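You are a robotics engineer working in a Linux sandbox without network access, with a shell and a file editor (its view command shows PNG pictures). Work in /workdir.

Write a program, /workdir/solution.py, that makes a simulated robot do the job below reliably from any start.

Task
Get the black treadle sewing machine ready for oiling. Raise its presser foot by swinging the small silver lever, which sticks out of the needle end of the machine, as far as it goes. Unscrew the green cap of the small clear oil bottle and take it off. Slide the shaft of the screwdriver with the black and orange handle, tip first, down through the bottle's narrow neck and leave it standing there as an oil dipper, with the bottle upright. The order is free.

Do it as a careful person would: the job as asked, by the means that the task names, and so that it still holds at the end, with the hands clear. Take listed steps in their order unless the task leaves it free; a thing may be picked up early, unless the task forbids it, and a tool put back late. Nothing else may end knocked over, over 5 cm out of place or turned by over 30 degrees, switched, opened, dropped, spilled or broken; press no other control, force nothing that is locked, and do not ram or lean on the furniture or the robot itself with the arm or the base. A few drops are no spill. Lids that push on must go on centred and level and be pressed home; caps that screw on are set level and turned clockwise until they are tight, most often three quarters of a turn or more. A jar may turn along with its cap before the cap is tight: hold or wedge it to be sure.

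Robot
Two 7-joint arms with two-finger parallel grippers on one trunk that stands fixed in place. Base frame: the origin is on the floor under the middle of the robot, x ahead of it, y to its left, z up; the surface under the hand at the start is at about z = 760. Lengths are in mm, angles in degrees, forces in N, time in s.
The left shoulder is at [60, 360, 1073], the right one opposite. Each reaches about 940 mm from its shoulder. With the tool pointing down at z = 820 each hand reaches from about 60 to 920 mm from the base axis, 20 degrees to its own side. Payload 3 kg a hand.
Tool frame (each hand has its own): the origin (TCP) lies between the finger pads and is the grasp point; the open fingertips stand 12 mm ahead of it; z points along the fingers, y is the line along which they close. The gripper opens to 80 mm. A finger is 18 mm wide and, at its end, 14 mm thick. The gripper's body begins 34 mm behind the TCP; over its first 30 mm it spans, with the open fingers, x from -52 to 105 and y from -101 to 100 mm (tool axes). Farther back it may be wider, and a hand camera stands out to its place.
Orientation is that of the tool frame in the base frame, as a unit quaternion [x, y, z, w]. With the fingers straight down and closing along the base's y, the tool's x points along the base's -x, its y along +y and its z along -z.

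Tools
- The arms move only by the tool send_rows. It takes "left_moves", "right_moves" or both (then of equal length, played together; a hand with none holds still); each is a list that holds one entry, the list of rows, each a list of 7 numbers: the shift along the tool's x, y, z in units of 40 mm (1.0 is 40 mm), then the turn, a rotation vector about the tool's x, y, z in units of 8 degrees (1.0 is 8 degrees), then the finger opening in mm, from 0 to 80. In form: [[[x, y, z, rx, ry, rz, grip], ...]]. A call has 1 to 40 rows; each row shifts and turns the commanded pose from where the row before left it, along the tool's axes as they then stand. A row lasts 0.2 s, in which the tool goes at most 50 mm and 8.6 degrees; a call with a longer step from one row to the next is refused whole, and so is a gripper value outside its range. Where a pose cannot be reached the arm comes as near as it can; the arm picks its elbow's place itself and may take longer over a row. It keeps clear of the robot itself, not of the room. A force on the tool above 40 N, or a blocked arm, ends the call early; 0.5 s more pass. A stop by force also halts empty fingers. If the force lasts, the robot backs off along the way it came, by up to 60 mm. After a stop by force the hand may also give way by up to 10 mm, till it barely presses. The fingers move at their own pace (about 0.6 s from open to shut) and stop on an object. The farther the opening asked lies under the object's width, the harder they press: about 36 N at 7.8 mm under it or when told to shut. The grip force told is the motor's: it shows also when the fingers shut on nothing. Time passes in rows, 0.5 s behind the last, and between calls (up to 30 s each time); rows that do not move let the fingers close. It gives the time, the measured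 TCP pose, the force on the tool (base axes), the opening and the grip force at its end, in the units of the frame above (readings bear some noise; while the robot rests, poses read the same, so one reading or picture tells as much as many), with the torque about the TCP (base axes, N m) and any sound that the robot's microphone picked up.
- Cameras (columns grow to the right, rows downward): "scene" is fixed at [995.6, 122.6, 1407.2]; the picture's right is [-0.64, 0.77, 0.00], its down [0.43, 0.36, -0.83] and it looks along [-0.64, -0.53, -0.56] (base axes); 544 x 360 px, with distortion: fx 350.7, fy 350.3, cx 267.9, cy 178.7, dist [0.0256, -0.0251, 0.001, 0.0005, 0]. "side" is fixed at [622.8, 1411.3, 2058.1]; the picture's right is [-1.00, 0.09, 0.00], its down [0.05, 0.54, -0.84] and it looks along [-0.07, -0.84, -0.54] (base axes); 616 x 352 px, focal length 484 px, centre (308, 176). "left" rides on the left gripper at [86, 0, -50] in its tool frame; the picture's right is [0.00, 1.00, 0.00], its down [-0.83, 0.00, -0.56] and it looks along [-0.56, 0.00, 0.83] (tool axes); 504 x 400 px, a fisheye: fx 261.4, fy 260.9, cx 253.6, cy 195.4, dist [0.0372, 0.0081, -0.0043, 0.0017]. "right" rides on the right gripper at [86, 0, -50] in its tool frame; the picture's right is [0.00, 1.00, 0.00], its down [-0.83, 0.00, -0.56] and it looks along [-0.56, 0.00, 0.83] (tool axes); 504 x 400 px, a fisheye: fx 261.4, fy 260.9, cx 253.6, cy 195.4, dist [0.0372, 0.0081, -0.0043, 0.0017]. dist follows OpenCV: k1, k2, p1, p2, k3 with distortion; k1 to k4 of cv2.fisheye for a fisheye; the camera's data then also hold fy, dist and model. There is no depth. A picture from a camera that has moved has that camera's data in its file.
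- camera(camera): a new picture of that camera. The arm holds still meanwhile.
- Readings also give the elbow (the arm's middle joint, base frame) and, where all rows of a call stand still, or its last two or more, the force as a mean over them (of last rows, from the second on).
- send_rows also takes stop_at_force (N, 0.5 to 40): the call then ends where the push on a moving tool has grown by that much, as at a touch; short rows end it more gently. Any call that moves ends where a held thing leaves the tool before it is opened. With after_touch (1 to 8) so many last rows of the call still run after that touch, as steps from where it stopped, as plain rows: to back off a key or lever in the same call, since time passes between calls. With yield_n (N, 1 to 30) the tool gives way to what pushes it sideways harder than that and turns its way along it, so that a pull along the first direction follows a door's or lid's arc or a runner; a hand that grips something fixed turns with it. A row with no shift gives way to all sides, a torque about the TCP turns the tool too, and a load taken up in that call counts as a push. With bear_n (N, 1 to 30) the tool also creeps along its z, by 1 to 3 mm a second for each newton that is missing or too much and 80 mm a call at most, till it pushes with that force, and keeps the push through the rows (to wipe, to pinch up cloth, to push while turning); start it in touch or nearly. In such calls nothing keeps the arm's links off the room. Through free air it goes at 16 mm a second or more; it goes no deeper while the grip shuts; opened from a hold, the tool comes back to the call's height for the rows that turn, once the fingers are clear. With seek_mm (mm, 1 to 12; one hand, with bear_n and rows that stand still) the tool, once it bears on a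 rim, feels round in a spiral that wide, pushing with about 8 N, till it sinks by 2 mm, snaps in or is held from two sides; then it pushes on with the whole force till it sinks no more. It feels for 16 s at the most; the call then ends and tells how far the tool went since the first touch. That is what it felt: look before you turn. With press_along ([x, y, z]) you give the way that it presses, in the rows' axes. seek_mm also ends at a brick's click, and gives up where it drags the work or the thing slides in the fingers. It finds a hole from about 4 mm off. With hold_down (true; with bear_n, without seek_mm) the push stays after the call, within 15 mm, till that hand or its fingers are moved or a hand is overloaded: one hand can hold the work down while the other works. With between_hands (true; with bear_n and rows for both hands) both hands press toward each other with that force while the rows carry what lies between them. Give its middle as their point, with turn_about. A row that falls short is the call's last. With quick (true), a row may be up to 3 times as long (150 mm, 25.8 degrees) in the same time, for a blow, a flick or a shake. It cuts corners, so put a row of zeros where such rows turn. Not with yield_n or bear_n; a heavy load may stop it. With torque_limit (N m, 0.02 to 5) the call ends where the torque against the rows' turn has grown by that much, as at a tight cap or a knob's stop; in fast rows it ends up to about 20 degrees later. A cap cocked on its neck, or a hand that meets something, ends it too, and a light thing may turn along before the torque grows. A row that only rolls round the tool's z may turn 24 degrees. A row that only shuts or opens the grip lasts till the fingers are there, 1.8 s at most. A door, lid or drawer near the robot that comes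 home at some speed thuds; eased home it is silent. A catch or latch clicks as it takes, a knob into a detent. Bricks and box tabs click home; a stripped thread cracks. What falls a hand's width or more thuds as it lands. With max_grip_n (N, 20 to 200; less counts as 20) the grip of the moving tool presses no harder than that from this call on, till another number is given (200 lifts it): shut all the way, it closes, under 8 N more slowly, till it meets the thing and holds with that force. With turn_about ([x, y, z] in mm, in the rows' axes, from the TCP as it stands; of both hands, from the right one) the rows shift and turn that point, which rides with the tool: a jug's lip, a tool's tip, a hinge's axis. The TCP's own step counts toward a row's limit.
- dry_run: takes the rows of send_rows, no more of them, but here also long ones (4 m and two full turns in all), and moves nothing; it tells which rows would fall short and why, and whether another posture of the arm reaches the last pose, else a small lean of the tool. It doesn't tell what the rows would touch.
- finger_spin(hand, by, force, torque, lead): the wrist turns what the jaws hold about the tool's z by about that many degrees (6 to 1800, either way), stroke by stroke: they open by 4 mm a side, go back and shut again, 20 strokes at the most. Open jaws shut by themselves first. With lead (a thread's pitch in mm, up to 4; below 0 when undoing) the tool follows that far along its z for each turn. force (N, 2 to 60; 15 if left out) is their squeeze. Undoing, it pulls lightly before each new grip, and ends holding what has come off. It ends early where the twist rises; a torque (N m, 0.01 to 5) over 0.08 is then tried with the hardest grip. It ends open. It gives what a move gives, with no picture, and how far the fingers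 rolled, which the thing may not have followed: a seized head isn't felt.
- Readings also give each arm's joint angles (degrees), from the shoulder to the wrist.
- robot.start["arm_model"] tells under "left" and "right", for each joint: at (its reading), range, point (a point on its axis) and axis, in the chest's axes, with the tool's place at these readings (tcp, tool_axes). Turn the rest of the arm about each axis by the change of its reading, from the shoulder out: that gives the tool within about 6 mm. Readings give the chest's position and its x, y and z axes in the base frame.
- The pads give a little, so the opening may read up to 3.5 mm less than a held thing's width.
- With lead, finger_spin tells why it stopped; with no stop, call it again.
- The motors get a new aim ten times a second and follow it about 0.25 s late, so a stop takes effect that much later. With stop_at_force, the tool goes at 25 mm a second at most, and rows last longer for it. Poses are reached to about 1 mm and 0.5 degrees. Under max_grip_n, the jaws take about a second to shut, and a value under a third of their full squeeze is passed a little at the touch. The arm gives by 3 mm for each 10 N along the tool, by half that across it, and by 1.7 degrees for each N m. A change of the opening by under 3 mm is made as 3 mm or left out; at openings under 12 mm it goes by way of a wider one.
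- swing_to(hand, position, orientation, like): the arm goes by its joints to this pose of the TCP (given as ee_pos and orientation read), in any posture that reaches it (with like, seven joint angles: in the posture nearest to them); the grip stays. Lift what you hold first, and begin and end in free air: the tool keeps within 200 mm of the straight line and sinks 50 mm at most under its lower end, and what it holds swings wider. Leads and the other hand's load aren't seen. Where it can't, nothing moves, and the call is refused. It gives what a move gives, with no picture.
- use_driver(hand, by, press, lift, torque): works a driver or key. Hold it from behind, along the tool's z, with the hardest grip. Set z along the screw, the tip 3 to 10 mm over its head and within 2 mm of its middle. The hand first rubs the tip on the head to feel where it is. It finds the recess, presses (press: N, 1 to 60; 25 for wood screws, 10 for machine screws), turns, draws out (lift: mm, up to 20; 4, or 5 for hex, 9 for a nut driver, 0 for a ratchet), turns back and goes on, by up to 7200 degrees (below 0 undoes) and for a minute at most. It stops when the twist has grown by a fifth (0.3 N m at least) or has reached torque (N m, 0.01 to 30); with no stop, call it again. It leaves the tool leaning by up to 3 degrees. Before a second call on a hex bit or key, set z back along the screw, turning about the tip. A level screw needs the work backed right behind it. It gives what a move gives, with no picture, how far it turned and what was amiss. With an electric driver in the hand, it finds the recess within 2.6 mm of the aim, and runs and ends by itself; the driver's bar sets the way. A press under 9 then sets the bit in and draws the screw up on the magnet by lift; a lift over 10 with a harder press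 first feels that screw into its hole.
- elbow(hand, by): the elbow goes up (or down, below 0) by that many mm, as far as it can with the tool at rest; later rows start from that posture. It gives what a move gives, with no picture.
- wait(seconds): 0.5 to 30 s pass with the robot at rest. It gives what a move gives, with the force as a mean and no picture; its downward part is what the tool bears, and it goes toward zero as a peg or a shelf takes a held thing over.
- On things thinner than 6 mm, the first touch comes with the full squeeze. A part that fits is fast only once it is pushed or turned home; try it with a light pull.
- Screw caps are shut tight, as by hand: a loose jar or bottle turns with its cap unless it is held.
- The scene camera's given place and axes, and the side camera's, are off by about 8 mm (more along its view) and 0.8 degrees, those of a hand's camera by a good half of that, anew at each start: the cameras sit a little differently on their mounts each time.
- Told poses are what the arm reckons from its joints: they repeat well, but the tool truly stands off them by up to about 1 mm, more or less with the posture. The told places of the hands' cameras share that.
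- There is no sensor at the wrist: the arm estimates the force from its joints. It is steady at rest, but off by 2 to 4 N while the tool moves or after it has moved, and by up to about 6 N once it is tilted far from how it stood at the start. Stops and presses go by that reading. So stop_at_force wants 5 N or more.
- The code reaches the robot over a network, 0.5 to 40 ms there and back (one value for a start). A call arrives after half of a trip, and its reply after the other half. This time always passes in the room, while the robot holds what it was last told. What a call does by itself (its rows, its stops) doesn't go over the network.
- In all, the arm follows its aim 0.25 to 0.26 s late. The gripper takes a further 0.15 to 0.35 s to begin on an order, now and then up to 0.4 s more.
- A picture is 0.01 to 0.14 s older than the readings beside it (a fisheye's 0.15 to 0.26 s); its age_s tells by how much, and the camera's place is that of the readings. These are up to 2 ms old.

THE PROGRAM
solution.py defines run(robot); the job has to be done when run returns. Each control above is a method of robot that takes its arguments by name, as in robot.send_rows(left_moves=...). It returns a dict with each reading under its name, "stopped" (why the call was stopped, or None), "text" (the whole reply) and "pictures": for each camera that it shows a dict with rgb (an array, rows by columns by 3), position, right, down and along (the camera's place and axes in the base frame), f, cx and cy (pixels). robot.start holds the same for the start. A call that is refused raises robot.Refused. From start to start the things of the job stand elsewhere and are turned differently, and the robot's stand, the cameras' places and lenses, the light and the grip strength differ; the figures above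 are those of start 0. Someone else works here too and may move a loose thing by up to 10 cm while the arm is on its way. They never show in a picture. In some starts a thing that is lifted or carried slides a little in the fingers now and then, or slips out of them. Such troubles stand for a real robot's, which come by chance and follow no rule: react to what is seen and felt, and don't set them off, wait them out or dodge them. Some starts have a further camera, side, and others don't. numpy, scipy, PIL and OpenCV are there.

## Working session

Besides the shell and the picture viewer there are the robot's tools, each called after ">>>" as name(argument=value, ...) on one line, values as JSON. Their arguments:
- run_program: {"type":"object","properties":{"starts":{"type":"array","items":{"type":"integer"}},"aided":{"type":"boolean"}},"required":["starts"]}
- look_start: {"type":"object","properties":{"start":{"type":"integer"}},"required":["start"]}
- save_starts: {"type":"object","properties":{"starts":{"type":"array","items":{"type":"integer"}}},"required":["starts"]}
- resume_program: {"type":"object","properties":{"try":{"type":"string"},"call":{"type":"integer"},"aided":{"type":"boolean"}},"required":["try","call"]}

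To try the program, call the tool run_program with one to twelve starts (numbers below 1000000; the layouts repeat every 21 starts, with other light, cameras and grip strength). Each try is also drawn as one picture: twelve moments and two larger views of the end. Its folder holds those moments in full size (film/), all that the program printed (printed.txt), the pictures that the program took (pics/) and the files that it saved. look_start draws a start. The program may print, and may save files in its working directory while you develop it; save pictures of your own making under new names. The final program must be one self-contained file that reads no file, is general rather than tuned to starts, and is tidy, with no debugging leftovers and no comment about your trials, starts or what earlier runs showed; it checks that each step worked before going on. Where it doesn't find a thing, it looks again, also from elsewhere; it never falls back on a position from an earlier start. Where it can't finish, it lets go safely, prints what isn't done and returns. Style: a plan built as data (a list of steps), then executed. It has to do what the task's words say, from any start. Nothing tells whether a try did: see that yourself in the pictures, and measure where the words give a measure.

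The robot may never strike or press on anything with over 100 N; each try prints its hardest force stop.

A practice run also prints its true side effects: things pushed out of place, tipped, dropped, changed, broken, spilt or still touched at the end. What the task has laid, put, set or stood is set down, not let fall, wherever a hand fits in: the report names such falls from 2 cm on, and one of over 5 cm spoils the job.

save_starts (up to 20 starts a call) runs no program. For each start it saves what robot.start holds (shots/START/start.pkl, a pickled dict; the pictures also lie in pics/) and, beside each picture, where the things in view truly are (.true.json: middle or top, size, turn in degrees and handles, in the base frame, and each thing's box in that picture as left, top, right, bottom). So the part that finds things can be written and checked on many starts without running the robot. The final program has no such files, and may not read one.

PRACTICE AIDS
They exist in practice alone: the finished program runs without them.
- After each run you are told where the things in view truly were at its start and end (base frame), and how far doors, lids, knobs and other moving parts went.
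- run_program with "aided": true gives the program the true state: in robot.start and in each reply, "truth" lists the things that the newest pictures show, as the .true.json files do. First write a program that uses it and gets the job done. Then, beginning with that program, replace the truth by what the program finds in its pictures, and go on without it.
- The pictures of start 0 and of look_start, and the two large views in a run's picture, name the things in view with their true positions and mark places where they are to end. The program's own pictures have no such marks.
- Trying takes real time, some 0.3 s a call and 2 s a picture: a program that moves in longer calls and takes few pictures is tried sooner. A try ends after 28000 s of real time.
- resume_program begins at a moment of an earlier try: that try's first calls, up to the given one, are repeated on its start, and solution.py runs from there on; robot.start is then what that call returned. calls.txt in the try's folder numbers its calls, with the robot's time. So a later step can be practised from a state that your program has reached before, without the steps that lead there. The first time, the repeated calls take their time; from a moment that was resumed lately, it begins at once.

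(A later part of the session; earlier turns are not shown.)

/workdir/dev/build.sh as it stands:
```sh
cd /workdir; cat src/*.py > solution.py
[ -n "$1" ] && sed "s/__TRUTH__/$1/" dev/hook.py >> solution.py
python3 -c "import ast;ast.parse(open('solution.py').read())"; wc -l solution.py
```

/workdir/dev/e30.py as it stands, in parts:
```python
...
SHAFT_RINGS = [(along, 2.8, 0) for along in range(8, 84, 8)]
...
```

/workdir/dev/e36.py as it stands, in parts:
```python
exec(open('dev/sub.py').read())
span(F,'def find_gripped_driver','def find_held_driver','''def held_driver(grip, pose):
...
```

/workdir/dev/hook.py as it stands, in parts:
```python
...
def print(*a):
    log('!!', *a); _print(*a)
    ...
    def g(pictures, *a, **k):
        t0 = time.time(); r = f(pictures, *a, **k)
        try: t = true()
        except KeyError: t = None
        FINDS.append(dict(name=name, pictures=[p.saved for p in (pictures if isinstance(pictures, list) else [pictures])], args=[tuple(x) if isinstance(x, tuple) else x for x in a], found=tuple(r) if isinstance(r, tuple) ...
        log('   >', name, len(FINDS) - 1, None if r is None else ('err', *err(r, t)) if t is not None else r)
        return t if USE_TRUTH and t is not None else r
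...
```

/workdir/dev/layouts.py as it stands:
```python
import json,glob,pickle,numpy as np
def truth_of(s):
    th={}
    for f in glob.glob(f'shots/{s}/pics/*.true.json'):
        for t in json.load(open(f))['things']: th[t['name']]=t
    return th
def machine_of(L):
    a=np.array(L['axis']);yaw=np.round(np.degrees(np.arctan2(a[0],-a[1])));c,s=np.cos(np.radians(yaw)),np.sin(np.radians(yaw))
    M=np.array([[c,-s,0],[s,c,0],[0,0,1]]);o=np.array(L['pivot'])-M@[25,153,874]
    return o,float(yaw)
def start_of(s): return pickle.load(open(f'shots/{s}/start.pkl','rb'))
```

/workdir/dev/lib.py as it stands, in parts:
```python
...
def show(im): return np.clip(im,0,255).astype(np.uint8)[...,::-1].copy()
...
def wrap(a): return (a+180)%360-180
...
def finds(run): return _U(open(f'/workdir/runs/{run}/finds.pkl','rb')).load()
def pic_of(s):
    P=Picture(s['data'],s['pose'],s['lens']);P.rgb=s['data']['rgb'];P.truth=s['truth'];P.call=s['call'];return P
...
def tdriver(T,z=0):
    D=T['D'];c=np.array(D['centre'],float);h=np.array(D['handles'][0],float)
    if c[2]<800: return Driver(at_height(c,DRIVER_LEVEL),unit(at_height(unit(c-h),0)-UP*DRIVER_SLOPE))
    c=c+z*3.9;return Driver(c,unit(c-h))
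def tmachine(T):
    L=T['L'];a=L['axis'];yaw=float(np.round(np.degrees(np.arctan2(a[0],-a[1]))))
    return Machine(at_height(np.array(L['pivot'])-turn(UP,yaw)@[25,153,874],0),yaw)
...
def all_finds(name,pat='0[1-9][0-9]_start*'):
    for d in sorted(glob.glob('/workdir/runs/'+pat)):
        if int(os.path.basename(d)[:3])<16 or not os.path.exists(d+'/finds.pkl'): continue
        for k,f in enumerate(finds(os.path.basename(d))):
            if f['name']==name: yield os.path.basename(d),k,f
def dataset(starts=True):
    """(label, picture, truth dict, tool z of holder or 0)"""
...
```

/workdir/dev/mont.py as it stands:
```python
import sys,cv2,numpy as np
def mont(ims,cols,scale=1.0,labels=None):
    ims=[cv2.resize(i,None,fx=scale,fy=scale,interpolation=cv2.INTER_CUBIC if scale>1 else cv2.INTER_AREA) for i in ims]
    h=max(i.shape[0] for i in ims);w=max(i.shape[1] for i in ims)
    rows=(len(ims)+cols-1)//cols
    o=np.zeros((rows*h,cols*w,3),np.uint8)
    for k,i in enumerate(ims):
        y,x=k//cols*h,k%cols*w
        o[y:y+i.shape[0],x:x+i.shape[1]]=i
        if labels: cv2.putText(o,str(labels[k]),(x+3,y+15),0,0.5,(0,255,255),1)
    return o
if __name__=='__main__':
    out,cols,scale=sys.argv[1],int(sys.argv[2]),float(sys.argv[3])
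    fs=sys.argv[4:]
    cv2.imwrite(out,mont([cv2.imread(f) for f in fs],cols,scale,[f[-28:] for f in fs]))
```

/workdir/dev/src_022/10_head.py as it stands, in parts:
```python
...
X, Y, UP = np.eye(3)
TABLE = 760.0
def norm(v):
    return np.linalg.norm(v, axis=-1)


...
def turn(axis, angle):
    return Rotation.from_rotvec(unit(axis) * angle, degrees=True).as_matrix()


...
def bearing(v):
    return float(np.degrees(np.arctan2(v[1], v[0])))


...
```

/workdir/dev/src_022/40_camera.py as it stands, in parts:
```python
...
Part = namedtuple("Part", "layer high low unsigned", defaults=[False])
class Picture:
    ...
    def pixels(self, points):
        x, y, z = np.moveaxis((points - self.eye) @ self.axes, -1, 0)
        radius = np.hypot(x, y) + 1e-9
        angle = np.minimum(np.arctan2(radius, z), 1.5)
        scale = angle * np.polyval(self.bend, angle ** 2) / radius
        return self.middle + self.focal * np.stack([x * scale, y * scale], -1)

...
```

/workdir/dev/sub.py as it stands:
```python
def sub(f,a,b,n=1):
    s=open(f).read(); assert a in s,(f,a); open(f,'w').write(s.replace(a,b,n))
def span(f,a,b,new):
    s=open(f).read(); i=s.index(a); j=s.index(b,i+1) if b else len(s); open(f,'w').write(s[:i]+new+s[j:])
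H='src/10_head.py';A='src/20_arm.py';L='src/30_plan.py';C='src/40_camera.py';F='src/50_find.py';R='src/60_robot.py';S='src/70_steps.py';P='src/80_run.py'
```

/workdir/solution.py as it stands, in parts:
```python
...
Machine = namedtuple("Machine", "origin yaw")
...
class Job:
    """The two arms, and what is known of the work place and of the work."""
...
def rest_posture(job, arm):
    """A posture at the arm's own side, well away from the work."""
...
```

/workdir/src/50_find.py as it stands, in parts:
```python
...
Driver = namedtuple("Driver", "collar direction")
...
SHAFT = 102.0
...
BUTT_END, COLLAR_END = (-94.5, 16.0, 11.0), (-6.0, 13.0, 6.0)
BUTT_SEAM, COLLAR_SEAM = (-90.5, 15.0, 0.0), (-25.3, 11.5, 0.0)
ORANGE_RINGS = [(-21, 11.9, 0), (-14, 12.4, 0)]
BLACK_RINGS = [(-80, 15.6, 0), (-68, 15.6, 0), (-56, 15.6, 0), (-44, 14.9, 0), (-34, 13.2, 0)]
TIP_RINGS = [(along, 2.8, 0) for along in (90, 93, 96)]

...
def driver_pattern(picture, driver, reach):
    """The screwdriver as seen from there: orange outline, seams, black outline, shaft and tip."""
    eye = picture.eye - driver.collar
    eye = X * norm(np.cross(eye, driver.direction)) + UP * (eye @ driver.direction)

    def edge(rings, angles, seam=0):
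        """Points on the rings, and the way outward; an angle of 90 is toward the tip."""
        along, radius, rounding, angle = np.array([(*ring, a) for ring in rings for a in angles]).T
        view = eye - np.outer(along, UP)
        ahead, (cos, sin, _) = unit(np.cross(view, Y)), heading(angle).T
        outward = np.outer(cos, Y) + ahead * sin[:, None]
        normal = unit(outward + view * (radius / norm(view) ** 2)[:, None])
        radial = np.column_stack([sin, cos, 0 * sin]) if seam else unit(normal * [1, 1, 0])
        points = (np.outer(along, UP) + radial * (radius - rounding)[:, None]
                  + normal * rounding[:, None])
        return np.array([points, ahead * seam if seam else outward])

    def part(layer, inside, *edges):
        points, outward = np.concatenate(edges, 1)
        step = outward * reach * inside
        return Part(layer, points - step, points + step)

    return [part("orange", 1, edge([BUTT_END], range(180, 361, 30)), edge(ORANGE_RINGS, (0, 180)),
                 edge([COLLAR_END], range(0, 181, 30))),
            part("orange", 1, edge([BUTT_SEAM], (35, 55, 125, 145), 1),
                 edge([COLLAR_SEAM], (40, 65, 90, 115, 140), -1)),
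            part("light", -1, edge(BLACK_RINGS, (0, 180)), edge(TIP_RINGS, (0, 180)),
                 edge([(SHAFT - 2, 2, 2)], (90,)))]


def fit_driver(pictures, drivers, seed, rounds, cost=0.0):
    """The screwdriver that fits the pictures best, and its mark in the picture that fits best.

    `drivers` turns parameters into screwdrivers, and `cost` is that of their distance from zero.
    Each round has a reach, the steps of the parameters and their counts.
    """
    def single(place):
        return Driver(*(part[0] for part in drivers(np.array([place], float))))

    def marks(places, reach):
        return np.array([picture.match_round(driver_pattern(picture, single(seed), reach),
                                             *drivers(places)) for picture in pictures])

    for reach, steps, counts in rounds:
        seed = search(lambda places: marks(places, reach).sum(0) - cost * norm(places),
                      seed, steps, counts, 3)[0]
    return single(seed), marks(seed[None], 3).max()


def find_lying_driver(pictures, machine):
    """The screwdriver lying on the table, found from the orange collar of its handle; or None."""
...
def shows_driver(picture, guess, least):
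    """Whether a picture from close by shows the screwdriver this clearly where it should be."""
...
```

```bash
cd /workdir; cat > dev/resume.py <<'EOF'
"""append a prelude that gives the job the state of an earlier try: run start_layout state"""
from lib import *
run_name,n=sys.argv[1],int(sys.argv[2])
F=finds(run_name);st=start_of(n)
first=F[0]['pictures'];lens={'left':first[0]['lens'],'right':first[-1]['lens']}
m=[f['found'] for f in F if f['name']=='find_machine'][-1]
T=F[-1]['truth']
L=lambda x:np.asarray(x).tolist()
open('/workdir/solution.py','a').write(f'''
_jinit=Job.__init__
def _resumed(job,robot):
    robot.start.setdefault('arm_model',{st['arm_model']!r});robot.start.setdefault('chest position',{L(st['chest position'])})
    _jinit(job,robot)
    job.machine=Machine(np.array({L(m[0])}),{float(m[1])})
    for arm,lens in zip(job.arms,{[[L(a) for a in lens[h]] for h in ('left','right')]}):
        arm.lens=tuple(np.array(a) for a in lens);arm.rest,arm.resting,arm.opening=rest_posture(job,arm),False,arm.width
    {sys.argv[3]}
Job.__init__=_resumed
''')
EOF
sh dev/build.sh False; python3 dev/resume.py 022_start54 12 "job.bottle=np.array([513.,-358,760]);job.cap=np.array([688.,-166,760]);job.lever_down=job.uncapped=True;job.driver_home=Driver(np.array([720.,-282,771]),heading(73))"; tail -12 solution.py | cut -c1-150
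```

```text
1930 solution.py
    try: _run(robot)
    finally: pickle.dump(FINDS, open('finds.pkl', 'wb'))

_jinit=Job.__init__
def _resumed(job,robot):
    robot.start.setdefault('arm_model',{'left': {'at': [41.79, 4.01, 1.92, 96.89, -0.12, 79.06, 43.76], 'range': [[-164.0, 164.0], [-99.0, 99.0], [-16
    _jinit(job,robot)
    job.machine=Machine(np.array([590.1625, -526.49375, 0.0]),-44.45)
    for arm,lens in zip(job.arms,[[[91.32983303453392, 3.249999999992819, -54.90080399770453], [[0.8267181792645228, -0.011498814323570892, -0.5624987
        arm.lens=tuple(np.array(a) for a in lens);arm.rest,arm.resting,arm.opening=rest_posture(job,arm),False,arm.width
    job.bottle=np.array([513.,-358,760]);job.cap=np.array([688.,-166,760]);job.lever_down=job.uncapped=True;job.driver_home=Driver(np.array([720.,-282
Job.__init__=_resumed
```

>>> resume_program(try="022_start54", call=90, aided=true)

```text
start 54: the program ran to its end; ended at 638 s after 171 calls; force stops 0; side effects: none; picture: runs/023_start54/film.png
truly, at the start (base frame, mm): treadle machine foot lever middle [684.0, -399.0, 885.0], turned to 0.0 degrees (shut 0.0, open 50.0); hair oil bottle middle [515.0, -361.0, 835.0], turned -22.0 degrees; cross screwdriver middle [720.0, -283.0, 775.0], turned 73.0 degrees; thread cop middle [360.0, -495.0, 921.0], turned -135.0 degrees; thread cop middle [322.0, -528.0, 921.0], turned -135.0 degrees; thread cop middle [312.0, -478.0, 921.0], turned -135.0 degrees; thread cop middle [360.0, -499.0, 876.0], turned -135.0 degrees; treadle machine hand wheel middle [455.0, -669.0, 919.0], turned to 0.0 degrees (shut 0.0, open 360.0); thread cop middle [316.0, -476.0, 876.0], turned -135.0 degrees; tall plastic jar middle [331.0, -500.0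, 887.0], turned -135.0 degrees; hair oil cap middle [515.0, -361.0, 908.0], turned -22.0 degrees; thread cop middle [360.0, -504.0, 831.0], turned -135.0 degrees; treadle machine stitch dial middle [479.0, -585.0, 839.0], turned to 0.0 degrees (shut 0.0, open 140.0); thread cop middle [314.0, -524.0, 831.0], turned -135.0 degrees; thread cop middle [320.0, -474.0, 831.0], turned -135.0 degrees; thread cop middle [359.0, -508.0, 786.0], turned -135.0 degrees
truly, at the end (base frame, mm): treadle machine foot lever middle [689.0, -404.0, 847.0], turned to 50.0 degrees (shut 0.0, open 50.0); hair oil bottle middle [514.0, -360.0, 835.0], turned -22.0 degrees; cross screwdriver middle [516.0, -357.0, 909.0], turned 96.0 degrees; treadle machine needle bar middle [668.0, -435.0, 881.0], slid to 0.0 (shut 0.0, open 28.0); hair oil cap middle [688.0, -166.0, 767.0], turned -20.0 degrees; thread cop middle [360.0, -495.0, 921.0], turned -135.0 degrees; thread cop middle [360.0, -499.0, 876.0], turned -135.0 degrees; thread cop middle [312.0, -478.0, 921.0], turned -135.0 degrees; thread cop middle [316.0, -476.0, 876.0], turned -135.0 degrees; bobbin middle [534.0, -484.0, 771.0], turned -135.0 degrees; tall plastic jar middle [331.0, -500.0, 887.0], turned -135.0 degrees; thread cop middle [360.0, -504.0, 831.0], turned -135.0 degrees; thread cop middle [320.0, -474.0, 831.0], turned -135.0 degrees; treadle machine presser foot middle [679.0, -445.0, 787.0], slid to 11.5 (shut 0.0, open 12.0); thread cop middle [322.0, -528.0, 921.0], turned -135.0 degrees; thread cop middle [324.0, -472.0, 786.0], turned -135.0 degrees
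truly, parts that move: treadle machine foot lever turns from 0 (shut) to 50 (open) degrees: 0 at the start, 0 to 50 on the way, 50 at the end; treadle machine hand wheel turns from 0 (shut) to 360 (open) degrees: 0 at the start, 0 to 0 on the way, 0 at the end; treadle machine stitch dial turns from 0 (shut) to 140 (open) degrees: 0 at the start, 0 to 0 on the way, 0 at the end; treadle machine needle bar slides from 0 (shut) to 28 (open) mm: 0 at the start, 0 to 0 on the way, 0 at the end; treadle machine presser foot slides from 0 (shut) to 12 (open) mm: 0 at the start, 0 to 11.5 on the way, 11.5 at the end
pick up the screwdriver: the screwdriver is not where it was
pick up the screwdriver: the screwdriver is not where it was
pick up the screwdriver: the screwdriver is not where it was
pick up the screwdriver: the screwdriver is not where it was
pick up the screwdriver: the screwdriver is not where it was
pick up the screwdriver: the screwdriver is not where it was
pick up the screwdriver: the screwdriver is not where it was
pick up the screwdriver: the screwdriver is not to be seen
Not done: clear the hands
```

```bash
cd /workdir; cut -c1-170 runs/023_start54/log.txt | grep -v ' swing ' | head -130; grep -n 'clear the hands' runs/023_start54/log.txt; tail -12 runs/023_start54/log.txt | cut -c1-170
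```

```text
      truth L [689.0, -404.0, 847.0] yaw None tilt None 50.0 
      truth B [514.0, -360.0, 835.0] yaw -22.0 tilt 0  
      truth D [733.0, -370.0, 777.0] yaw 88.0 tilt 93  [[731.0, -426.0, 781.0]]
      truth C [688.0, -166.0, 767.0] yaw -20.0 tilt 0  
== find the screwdriver
   travel a good view 567 best 79
      truth D [734.0, -369.0, 774.0] yaw 89.0 tilt 100  [[733.0, -425.0, 781.0]]
4 156.6 R1053 r camer   [ 606.2 -216.9 1005.3] w 0.0 F [ 0.6  0.2 -0.2]   
   > find_dipper 0 None
   > find_lying_driver 1 ('err', array([-1.2,  2.1, -0.9]), 'tip', array([-9. ,  2. , -0.9]))
== look into the neck
   travel a good view 800 best 78
7 161.1 R1103 r camer   [ 528.9 -391.9  964.5] w 0.0 F [ 1.  -0.5 -0.2]   
9 162.2 R1116 r camer   [ 528.9 -391.9  964.4] w 0.0 F [ 0.9 -0.4 -0.2]   
11 163.3 R1128 r camer   [ 528.9 -391.9  964.5] w 0.0 F [ 0.9 -0.6 -0.2]   
   > find_neck 2 ('err', array([-1.5,  3.5,  0. ]))
   > find_neck 3 ('err', array([-1.5,  3.5,  0. ]))
   > find_neck 4 ('err', array([-1.5,  3.5,  0. ]))
== pick up the screwdriver
   travel the screwdriver 3 best 41
14 193.6 R1480 r send_ 2  [ 729.7 -312.6  883.1] w 80.0 F [ 0.8  0.7 -0.4]   
16 194.7 R1495 r camer   [ 729.7 -312.6  883.1] w 80.0 F [ 0.7  0.6 -0.5]   
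   > find_lying_driver 5 None
   travel a good view 337 best 82
19 197.7 R1532 r camer   [ 743.4 -326.7  960.5] w 80.0 F [-0.1  0.5 -1.3]   
   > find_lying_driver 6 ('err', array([-3.9,  1.3, -0.9]), 'tip', array([-6.8,  1.3, -0.9]))
!! pick up the screwdriver: the screwdriver is not where it was
== pick up the screwdriver
   travel the screwdriver 1 best 27
25 233.6 R1884 r camer   [ 729.  -281.8  881.3] w 80.0 F [ 0.3  1.1 -0.2]   
   > find_lying_driver 7 None
   travel a good view 340 best 80
28 237.0 R1912 r camer   [ 728.  -255.5  929.9] w 80.0 F [ 0.6  0.4 -0.1]   
   > find_lying_driver 8 ('err', array([-2.7, -6.1, -0.9]), 'tip', array([-5. , -6.1, -0.9]))
!! pick up the screwdriver: the screwdriver is not where it was
== clear the hands
== pick up the screwdriver
   travel the screwdriver 5 best 40
36 277.8 R2393 r camer   [ 730.3 -290.1  881. ] w 80.0 F [ 0.  -0.2 -0.1]   
   > find_lying_driver 9 None
   travel a good view 327 best 82
39 281.4 R2437 r camer   [ 721.4 -271.7  935.2] w 80.0 F [ 1.1  0.9 -0.6]   
   > find_lying_driver 10 ('err', array([-2.4, -0.1, -0.9]), 'tip', array([-8.1, -0.2, -0.9]))
!! pick up the screwdriver: the screwdriver is not where it was
== pick up the screwdriver
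   travel the screwdriver 3 best 54
42 313.2 R2770 r camer   [ 729.6 -314.1  880.8] w 80.0 F [-0.1  1.1 -0.6]   
   > find_lying_driver 11 None
   travel a good view 338 best 83
45 316.0 R2792 r camer   [ 721.4 -265.8  934.8] w 80.0 F [ 1.6  0.3 -1.1]   
   > find_lying_driver 12 ('err', array([-2.2, -0.4, -0.9]), 'tip', array([-7.9, -0.4, -0.9]))
!! pick up the screwdriver: the screwdriver is not where it was
== clear the hands
== pick up the screwdriver
   travel the screwdriver 4 best 39
53 359.4 R3182 r camer   [ 730.2 -313.9  881.4] w 80.0 F [1.  0.9 0.1]   
   > find_lying_driver 13 None
   travel a good view 338 best 82
56 362.2 R3217 r camer   [ 722.  -265.5  934.7] w 80.0 F [ 0.5  0.  -0.1]   
   > find_lying_driver 14 None
   travel a good view 338 best 65
60 367.4 R3283 r camer   [ 622.3 -330.2  925.9] w 80.0 F [ 1.   0.7 -1.2]   
   > find_lying_driver 15 None
   travel a good view 703 best 64
66 377.1 R3408 r camer   [ 755.2 -230.1  964.7] w 80.0 F [ 0.1 -0.2 -1.2]   
   > find_lying_driver 16 ('err', array([-1.5, -2.6, -0.9]), 'tip', array([-4.2, -2.6, -0.9]))
!! pick up the screwdriver: the screwdriver is not where it was
== pick up the screwdriver
   travel the screwdriver 6 best 38
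70 409.9 R3777 r camer   [ 732.3 -255.9  871.1] w 80.0 F [ 0.8  1.  -0.2]   
   > find_lying_driver 17 None
   travel a good view 337 best 81
73 412.9 R3812 r camer   [ 721.8 -252.7  924. ] w 80.0 F [ 0.8  0.2 -0.5]   
   > find_lying_driver 18 ('err', array([-2.7, -6.1, -0.9]), 'tip', array([-6.9, -6.1, -0.9]))
!! pick up the screwdriver: the screwdriver is not where it was
== clear the hands
== pick up the screwdriver
   travel the screwdriver 4 best 39
81 457.3 R4219 r camer   [ 729.  -289.9  881.4] w 80.0 F [0.9 0.3 0. ]   
   > find_lying_driver 19 None
   travel a good view 327 best 82
84 460.8 R4252 r camer   [ 720.9 -271.3  934.9] w 80.0 F [ 1.2  1.  -1. ]   
   > find_lying_driver 20 ('err', array([-2.6, -0.4, -0.9]), 'tip', array([-8.3, -0.4, -0.9]))
!! pick up the screwdriver: the screwdriver is not where it was
== pick up the screwdriver
   travel the screwdriver 3 best 54
87 491.0 R4496 r camer   [ 729.4 -314.3  881.1] w 80.0 F [-0.5  0.2 -0.2]   
   > find_lying_driver 21 None
   travel a good view 338 best 83
90 493.8 R4518 r camer   [ 721.4 -265.7  935.1] w 80.0 F [1.1 0.5 0.1]   
   > find_lying_driver 22 None
   travel a good view 338 best 64
95 499.7 R4566 r camer   [ 621.  -330.6  925.6] w 80.0 F [ 0.9  0.1 -0.7]   
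   > find_lying_driver 23 None
   travel a good view 703 best 64
99 505.6 R4614 r camer   [ 655.3 -263.8  990.7] w 80.0 F [ 0.2  0.3 -0.3]   
   > find_lying_driver 24 None
   travel a good view 452 best 76
102 509.3 R4645 r camer   [ 537.6 -243.7  934.5] w 80.0 F [ 0.1  0.8 -1.3]   
   > find_lying_driver 25 None
   travel a good view 642 best 70
106 515.1 R4692 r camer   [619.7 -29.9 913. ] w 80.0 F [ 0.  -1.6  0.7]   
   > find_lying_driver 26 None
   travel a good view 634 best 70
110 521.6 R4744 r camer   [ 577.7 -341.6  991.3] w 80.0 F [-0.1 -0.2 -0.8]   
   > find_lying_driver 27 None
!! pick up the screwdriver: the screwdriver is not to be seen
== clear the hands
== pick up the screwdriver
   travel the screwdriver 4 best 39
119 563.0 R5064 r camer   [ 729.5 -314.7  882.1] w 80.0 F [0.5 0.5 0.1]   
   > find_lying_driver 28 ('err', array([-2.3, -5.1, -0.9]), 'tip', array([-6.2, -5.1, -0.9]))
120 564.6 R5075 r send_ 4  [ 731.  -338.8  809.5] w 48.1 F [-0.4  0.7 -0.1]   
122 565.6 R5084 r camer   [ 730.9 -339.1  809.3] w 48.1 F [-0.6  0.7 -0.4]   
   > shows 29 True 0.27 [0.2]
123 567.6 R5099 r send_ 7 9 [ 730.8 -348.3  775.4] w 48.1 F [-0.6 -0.1  0.4]   
124 569.4 R5109 r send_ 2  [ 730.8 -348.1  775.5] w 4.9 F [-0.4  0.   0.4]   
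126 570.4 R5117 r camer   [ 730.8 -348.1  775.5] w 4.9 F [-0.9  0.2  1. ]   
127 571.4 R5123 r send_ 2  [ 730.7 -345.8  789.3] w 4.9 F [ 0.6 -0.1 -1.7]   
      truth D [735.0, -367.0, 788.0] yaw 88.0 tilt 100  [[732.0, -423.0, 794.0]]
128 574.5 R5141 r send_ 13  [ 682.1 -242.3  784.9] w 4.9 F [ 0.2  0.2 -0.3]   
      truth D [696.0, -258.0, 783.0] yaw 118.0 tilt 100  [[722.0, -308.0, 790.0]]
129 576.9 R5154 r send_ 9 7 [ 682.8 -241.9  773.6] w 4.9 F [-0.5 -0.3  3.4]   
      truth D [697.0, -258.0, 772.0] yaw 119.0 tilt 101  [[723.0, -308.0, 778.0]]
130 579.1 R5173 r send_ 2  [ 682.6 -241.6  773.7] w 48.1 F [ 0.3  0.5 -0.2]   
131 580.9 R5186 r send_ 6  [ 672.3 -227.   842.4] w 48.1 F [ 1.5  0.  -1.2]   
== pick up the screwdriver
   travel the screwdriver 6 best 72
136 590.6 R5266 r send_ 2  [ 705.7 -280.9  883.4] w 80.0 F [ 0.6  0.7 -1.4]   
138 591.6 R5276 r camer   [ 705.6 -280.9  883.4] w 80.0 F [ 0.7  0.9 -1.2]   
47:== clear the hands
73:== clear the hands
112:== clear the hands
163:== clear the hands
243:!! Not done: clear the hands
163 631.1 R5540 r send_ 15 7 [ 512.4 -357.9  947.9] w 28.1 F [ 0.7 -1.4  2. ]  stopped in row 14 (right hand): the force on the tool changed by as much as was asked; the 
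      truth D [517.0, -358.0, 909.0] yaw 18.0 tilt 86  [[513.0, -359.0, 966.0]]
165 632.1 R5552 l camer   [ 671.2 -190.6 1010.2] w 80.0 F [ 1.6 -2.3  0.4]   
   > find_open_bottle 36 ('err', array([ 0.1, -1.1,  0. ]))
166 633.8 R5562 r send_ 2  [ 512.4 -357.8  947.9] w 80.0 F [ 0.7 -1.5  1.7]   
      truth D [516.0, -357.0, 909.0] yaw 108.0 tilt 91  [[517.0, -362.0, 965.0]]
167 635.6 R5573 r send_ 6  [ 493.4 -287.9  954.9] w 80.0 F [ 1.1 -0.8  1.9]   
      truth D [516.0, -357.0, 909.0] yaw 96.0 tilt 90  [[516.0, -362.0, 965.0]]
169 636.7 R5581 r camer   [ 493.5 -288.3  954.8] w 80.0 F [ 1.2 -0.9  1.9]   
171 637.8 R5589 l camer   [ 671.2 -190.5 1010.2] w 80.0 F [ 1.4 -2.4  0.4]   
   > find_dipper 37 ('err', array([-5.5,  0.2,  1.3]), 'tip', array([-28.9,  -9.9,   3.9]))
!! Not done: clear the hands
```

```bash
cd /workdir; cat > dev/t54.py <<'EOF'
from lib import *
import lib
F=finds('023_start54');ims=[]
fd=lib.fit_driver;M=[]
def spy(*a,**k):
    r=fd(*a,**k);M.append(r);return r
lib.fit_driver=spy
for k in (1,5,6,7,14,15,23,24,25,26,27,28):
    f=F[k];P=pic_of(f['pictures'][0]);M.clear();r=find_lying_driver([P],Machine(*f['args'][0]))
    t=tdriver(f['truth']);b=max(M,key=lambda x:x[1]) if M else None
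    print(k,b and (round(b[1],2),b[0].collar-t.collar,round(wrap(bearing(b[0].direction)-bearing(t.direction)))))
    im=show(P.rgb*1.3);c=P.pixels(t.collar[None]-t.direction*20)[0].astype(int);pad=cv2.copyMakeBorder(im,130,130,130,130,0)
    crop=pad[c[1]:c[1]+260,c[0]:c[0]+260].copy();cv2.putText(crop,str(k),(5,20),0,.7,(0,255,255),2);ims.append(crop)
cv2.imwrite('/workdir/view/a.png',np.vstack([np.hstack(ims[:6]),np.hstack(ims[6:])]))
EOF
python3 dev/t54.py
```

```text
1 (np.float32(0.6), array([-1.2,  2.1, -0.9]), 4)
5 (np.float32(0.44), array([-6.1, -1.7, -0.9]), 21)
6 (np.float32(0.63), array([-3.9,  1.3, -0.9]), 2)
7 (np.float32(0.5), array([-3.1, -2.1, -0.9]), 3)
14 (np.float32(0.44), array([-5.4, -2.4, -0.9]), 12)
15 (np.float32(0.42), array([-16.6, -15. ,  -0.9]), 90)
23 (np.float32(0.44), array([  0.3, -24.3,  -0.9]), -166)
24 (np.float32(0.49), array([-1.5, -2.9, -0.9]), 4)
25 (np.float32(0.33), array([  4.5, -19.2,  -0.9]), -98)
26 (np.float32(0.47), array([  2.5, -22.6,  -0.9]), 4)
27 (np.float32(0.46), array([ 1.1, -0.7, -0.9]), 7)
28 (np.float32(0.54), array([-2.3, -5.1, -0.9]), 2)
```

View /workdir/view/a.png

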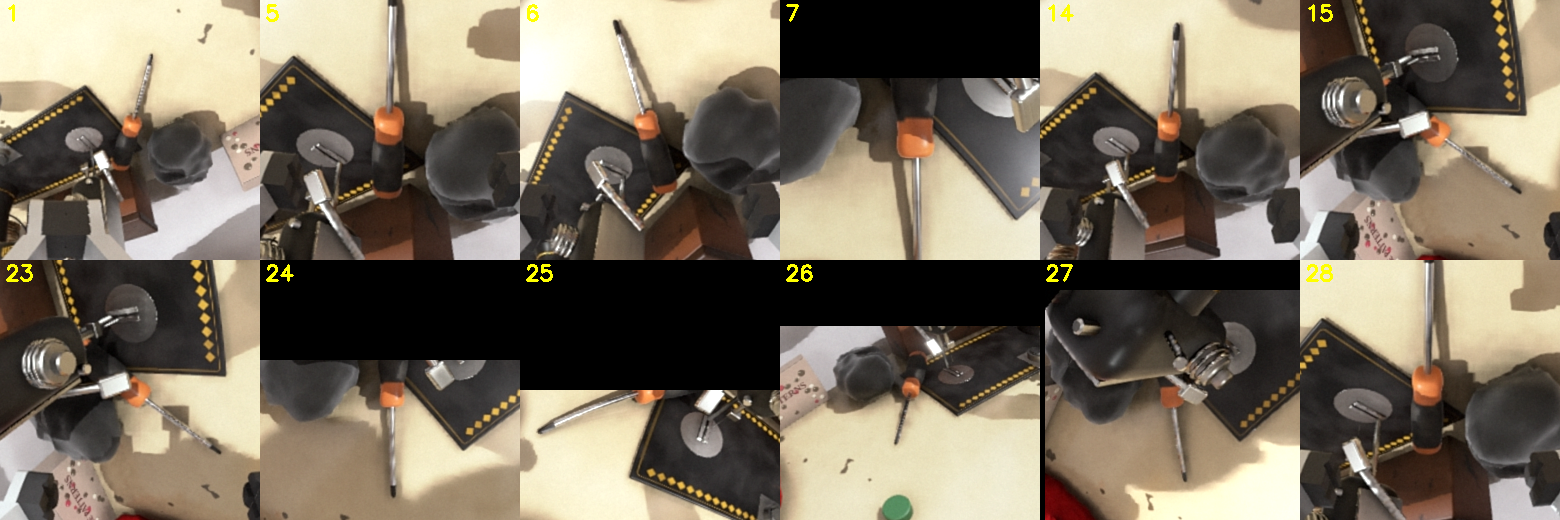

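```bash
cd /workdir; cat > dev/t55.py <<'EOF'
from lib import *
import lib
base_pattern=driver_pattern
def pat_shaft(picture,driver,reach):
    al=np.arange(10,88,11.0)
    pts=np.array([(0,s*3.0,a) for a in al for s in (1,-1)]);out=np.array([(0,s,0) for a in al for s in (1,-1)])
    return base_pattern(picture,driver,reach)+[Part('light',pts-out*min(reach,1.5),pts+out*reach,True)]
def pat_dark(picture,driver,reach):
    al=np.arange(10,88,11.0)
    pts=np.array([(0,s*3.0,a) for a in al for s in (1,-1)]);out=np.array([(0,s,0) for a in al for s in (1,-1)])
    return base_pattern(picture,driver,reach)+[Part('gold',pts+out*reach,pts-out*min(reach,3))]
lib.driver_pattern={'base':base_pattern,'shaft':pat_shaft,'gold':pat_dark}[sys.argv[1]]
fd=lib.fit_driver;M=[]
def spy(*a,**k):
    r=fd(*a,**k);M.append(r);return r
lib.fit_driver=spy
rows=[];cache={}
for run,k,f in all_finds('find_lying_driver','02[1-9]_start*'):
    P=[pic_of(s) for s in f['pictures']];M.clear()
    if 'D' not in f['truth']: continue
    find_lying_driver(P,Machine(*f['args'][0]))
    if not M: continue
    b=max(M,key=lambda x:x[1]);t=tdriver(f['truth'])
    rows.append((f'{run[2:3]}.{run[9:]}#{k}',float(b[1]),norm(b[0].collar-t.collar),abs(wrap(bearing(b[0].direction)-bearing(t.direction)))))
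good=[r for r in rows if r[2]<12 and r[3]<8];bad=[r for r in rows if r not in good]
print(sys.argv[1],len(good),len(bad),'median err',np.median([r[2] for r in good]).round(1),np.median([r[3] for r in good]).round(2),'90%',np.percentile([r[3] for r in good],90).round(2))
print(' good low',[(r[0],round(r[1],2)) for r in sorted(good,key=lambda r:r[1])[:14]])
print(' bad high',[(r[0],round(r[1],2),int(r[2]),int(r[3])) for r in sorted(bad,key=lambda r:-r[1])[:10]])
EOF
export OMP_NUM_THREADS=1 OPENBLAS_NUM_THREADS=1; (python3 dev/t55.py base > /tmp/o1 2>&1; python3 dev/t55.py gold >> /tmp/o1 2>&1 ) & python3 dev/t55.py shaft > /tmp/o2 2>&1; wait; cat /tmp/o1 /tmp/o2
```

```text
base 87 46 median err 2.6 0.71 90% 3.05
 good low [('3.54#9', 0.45), ('3.54#19', 0.45), ('3.54#27', 0.46), ('3.54#24', 0.49), ('3.54#7', 0.5), ('1.27#2', 0.5), ('3.54#11', 0.51), ('3.54#21', 0.52), ('1.22#11', 0.52), ('1.30#2', 0.52), ('1.34#10', 0.53), ('1.22#12', 0.53), ('3.54#28', 0.54), ('2.37#2', 0.54)]
 bad high [('2.54#2', 0.6, 115, 170), ('3.54#26', 0.47, 22, 4), ('3.54#13', 0.46, 6, 15), ('3.54#17', 0.45, 20, 90), ('3.54#22', 0.45, 4, 12), ('3.54#5', 0.44, 6, 21), ('3.54#14', 0.44, 5, 12), ('2.39#82', 0.44, 192, 115), ('3.54#23', 0.44, 24, 166), ('3.54#15', 0.42, 22, 89)]
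gold 97 36 median err 2.6 0.67 90% 3.52
 good low [('3.54#25', 0.39), ('3.54#15', 0.41), ('1.27#2', 0.42), ('3.54#23', 0.43), ('1.30#2', 0.43), ('3.54#27', 0.46), ('1.22#12', 0.46), ('2.37#2', 0.49), ('2.54#2', 0.49), ('2.42#2', 0.5), ('3.54#17', 0.5), ('3.54#7', 0.51), ('1.34#10', 0.52), ('2.54#10', 0.52)]
 bad high [('3.54#26', 0.46, 22, 4), ('2.39#82', 0.32, 192, 115), ('2.39#26', 0.28, 607, 82), ('2.39#47', 0.26, 639, 104), ('2.39#32', 0.25, 112, 158), ('2.39#16', 0.25, 589, 58), ('2.39#51', 0.25, 66, 119), ('2.39#14', 0.24, 748, 87), ('2.39#22', 0.23, 92, 141), ('2.39#80', 0.23, 777, 76)]
shaft 92 41 median err 2.9 0.69 90% 3.54
 good low [('3.54#25', 0.37), ('3.54#17', 0.44), ('3.54#24', 0.46), ('3.54#27', 0.46), ('1.27#2', 0.46), ('1.30#2', 0.47), ('3.54#11', 0.49), ('3.54#9', 0.5), ('2.55#10', 0.5), ('3.54#19', 0.5), ('2.39#2', 0.5), ('3.54#7', 0.5), ('1.22#11', 0.51), ('2.54#10', 0.51)]
 bad high [('3.54#26', 0.53, 21, 4), ('2.54#2', 0.53, 115, 170), ('1.22#12', 0.49, 112, 179), ('2.43#2', 0.46, 110, 178), ('3.54#23', 0.45, 15, 135), ('2.39#47', 0.42, 681, 68), ('2.39#16', 0.41, 582, 36), ('3.54#15', 0.4, 25, 167), ('2.39#45', 0.38, 420, 119), ('2.39#88', 0.38, 99, 65)]
```

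```bash
cd /workdir; cat > /tmp/e.py <<'EOF'
exec(open('dev/sub.py').read())
sub(F,'''TIP_RINGS = [''','''SHAFT_RINGS = [(along, 3.0, 0) for along in range(10, 88, 11)]
TIP_RINGS = [''')
sub(F,'''    """The screwdriver as seen from there: orange outline, seams, black outline, shaft and tip."""''',
'''    """The screwdriver from there: orange outline, seams, black outline, grey shaft on the table."""''')
span(F,'''    return [part("orange", 1, edge([BUTT_END]''','def fit_driver','''    parts = [part("orange", 1, edge([BUTT_END], range(180, 361, 30)), edge(ORANGE_RINGS, (0, 180)),
                  edge([COLLAR_END], range(0, 181, 30))),
             part("orange", 1, edge([BUTT_SEAM], (35, 55, 125, 145), 1),
                  edge([COLLAR_SEAM], (40, 65, 90, 115, 140), -1)),
             part("light", -1, edge(BLACK_RINGS, (0, 180)), edge(TIP_RINGS, (0, 180)),
                  edge([(SHAFT - 2, 2, 2)], (90,)))]
    if driver.collar[2] < TABLE + 30:
        parts.append(part("gold", -1, edge(SHAFT_RINGS, (0, 180))))
    return parts


''')
EOF
python3 /tmp/e.py; cat > dev/t56.py <<'EOF'
from lib import *
import lib
fd=lib.fit_driver;M=[]
def spy(*a,**k):
    r=fd(*a,**k);M.append(r);return r
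lib.fit_driver=spy
rows=[]
def one(lab,P,m,T):
    M.clear();find_lying_driver(P,m)
    if M:
        b=max(M,key=lambda x:x[1]);t=tdriver(T)
        rows.append((lab,float(b[1]),norm(b[0].collar-t.collar),abs(wrap(bearing(b[0].direction)-bearing(t.direction)))))
if sys.argv[1]=='runs':
    for run,k,f in all_finds('find_lying_driver'):
        if 'D' in f['truth']: one(f'{run[1:3]}.{run[9:]}#{k}',[pic_of(s) for s in f['pictures']],Machine(*f['args'][0]),f['truth'])
    sh=[]
    for run,k,f in all_finds('shows2'):
        P=pic_of(f['pictures'][0]);g=Driver(*f['args'][0]);M.clear();shows_driver(P,g,0);t=tdriver(f['truth'])
        sh.append((f['args'][1],norm(t.collar-g.collar)>15,round(float(M[0][1]),2),f'{run[1:3]}.{run[9:]}#{k}'))
        if f['args'][1]:
            for d in (turn(UP,90)@g.direction*22,-turn(UP,90)@g.direction*22):
                M.clear();shows_driver(P,Driver(g.collar+d,g.direction),0);sh.append((0.27,True,round(float(M[0][1]),2),'x'))
    for a in (0.27,0):
        print(a,'there',sorted(x[2] for x in sh if x[0]==a and not x[1]));print(a,'gone',sorted(x[2] for x in sh if x[0]==a and x[1])[::-1][:10])
else:
    for lab,P,T in dataset():
        if 'D' in T and 'L' in T and T['D']['centre'][2]<800: one(lab,[P],tmachine(T),T)
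good=[r for r in rows if r[2]<15 and r[3]<8];bad=[r for r in rows if r not in good]
print(sys.argv[1],len(good),len(bad),'median err',np.median([r[2] for r in good]).round(1),np.median([r[3] for r in good]).round(2),'90%',np.percentile([r[3] for r in good],90).round(2))
print(' good low',[(r[0],round(r[1],2)) for r in sorted(good,key=lambda r:r[1])[:24]])
print(' bad high',[(r[0],round(r[1],2),int(r[2]),int(r[3])) for r in sorted(bad,key=lambda r:-r[1])[:14]])
EOF
export OMP_NUM_THREADS=1 OPENBLAS_NUM_THREADS=1; python3 dev/t56.py runs > /tmp/o1 2>&1 & python3 dev/t56.py set > /tmp/o2 2>&1; wait; cat /tmp/o1 /tmp/o2
```

```text
0.27 there [0.33, 0.51, 0.52, 0.58, 0.59, 0.6, 0.61, 0.61, 0.61, 0.63, 0.66, 0.67, 0.68, 0.71, 0.71, 0.72, 0.75]
0.27 gone [0.12, 0.1, 0.09, 0.09, 0.09, 0.08, 0.08, 0.08, 0.08, 0.07]
0 there [0.25, 0.28, 0.34, 0.36, 0.36, 0.36, 0.39, 0.39, 0.42, 0.43, 0.44, 0.44, 0.44, 0.45, 0.49]
0 gone []
runs 232 38 median err 2.1 0.62 90% 3.02
 good low [('23.54#25', 0.39), ('16.9#4', 0.39), ('23.54#15', 0.41), ('21.27#2', 0.42), ('17.11#2', 0.43), ('23.54#23', 0.43), ('21.30#2', 0.43), ('19.6#2', 0.44), ('16.6#2', 0.45), ('23.54#27', 0.46), ('21.22#12', 0.46), ('22.37#2', 0.49), ('22.54#2', 0.49), ('22.42#2', 0.5), ('17.11#15', 0.5), ('23.54#17', 0.5), ('16.1#2', 0.51), ('23.54#7', 0.52), ('17.18#2', 0.52), ('21.34#10', 0.52), ('23.54#9', 0.52), ('22.54#10', 0.52), ('22.55#10', 0.53), ('23.54#24', 0.53)]
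 bad high [('23.54#26', 0.46, 22, 4), ('22.39#82', 0.32, 192, 115), ('22.39#26', 0.28, 607, 82), ('22.39#47', 0.26, 639, 104), ('16.4#12', 0.26, 95, 137), ('22.39#32', 0.25, 112, 158), ('22.39#16', 0.25, 589, 58), ('22.39#14', 0.24, 748, 87), ('22.39#80', 0.23, 777, 76), ('22.39#86', 0.23, 751, 76), ('22.39#51', 0.23, 88, 170), ('22.39#18', 0.23, 250, 120), ('22.39#22', 0.23, 92, 141), ('22.39#43', 0.22, 693, 66)]
set 261 41 median err 2.6 0.54 90% 1.73
 good low [('start10:3:mach', 0.26), ('start5:4:mach', 0.27), ('start19:3:mach', 0.32), ('start14:3:mach', 0.35), ('start11:9:oil', 0.36), ('S15r', 0.37), ('start4:3:mach', 0.38), ('start18:13:', 0.38), ('start9:9:', 0.39), ('start9:4:lyin', 0.39), ('start3:6:cap', 0.39), ('start16:7:neck', 0.39), ('start3:7:cap', 0.42), ('start9:14:', 0.42), ('start14:14:', 0.43), ('start12:12:', 0.43), ('start9:16:', 0.43), ('start16:12:', 0.44), ('start14:9:', 0.44), ('start20:11:', 0.44), ('start10:12:', 0.44), ('start3:3:mach', 0.45), ('start10:5:oil', 0.45), ('start9:12:neck', 0.45)]
 bad high [('start6:5:cap', 0.6, 15, 0), ('start3:4:mach', 0.34, 113, 177), ('start4:5:cap', 0.33, 488, 35), ('start11:3:mach', 0.31, 433, 16), ('start6:8:neck', 0.31, 344, 68), ('start3:5:mach', 0.31, 114, 178), ('start1:5:cap', 0.31, 112, 162), ('start7:4:cap', 0.29, 693, 163), ('start11:7:oil', 0.29, 422, 10), ('start13:5:oil', 0.29, 339, 2), ('start16:6:cap', 0.28, 101, 106), ('start1:4:cap', 0.28, 121, 173), ('start11:4:cap', 0.28, 74, 16), ('start11:6:cap', 0.28, 416, 13)]
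```

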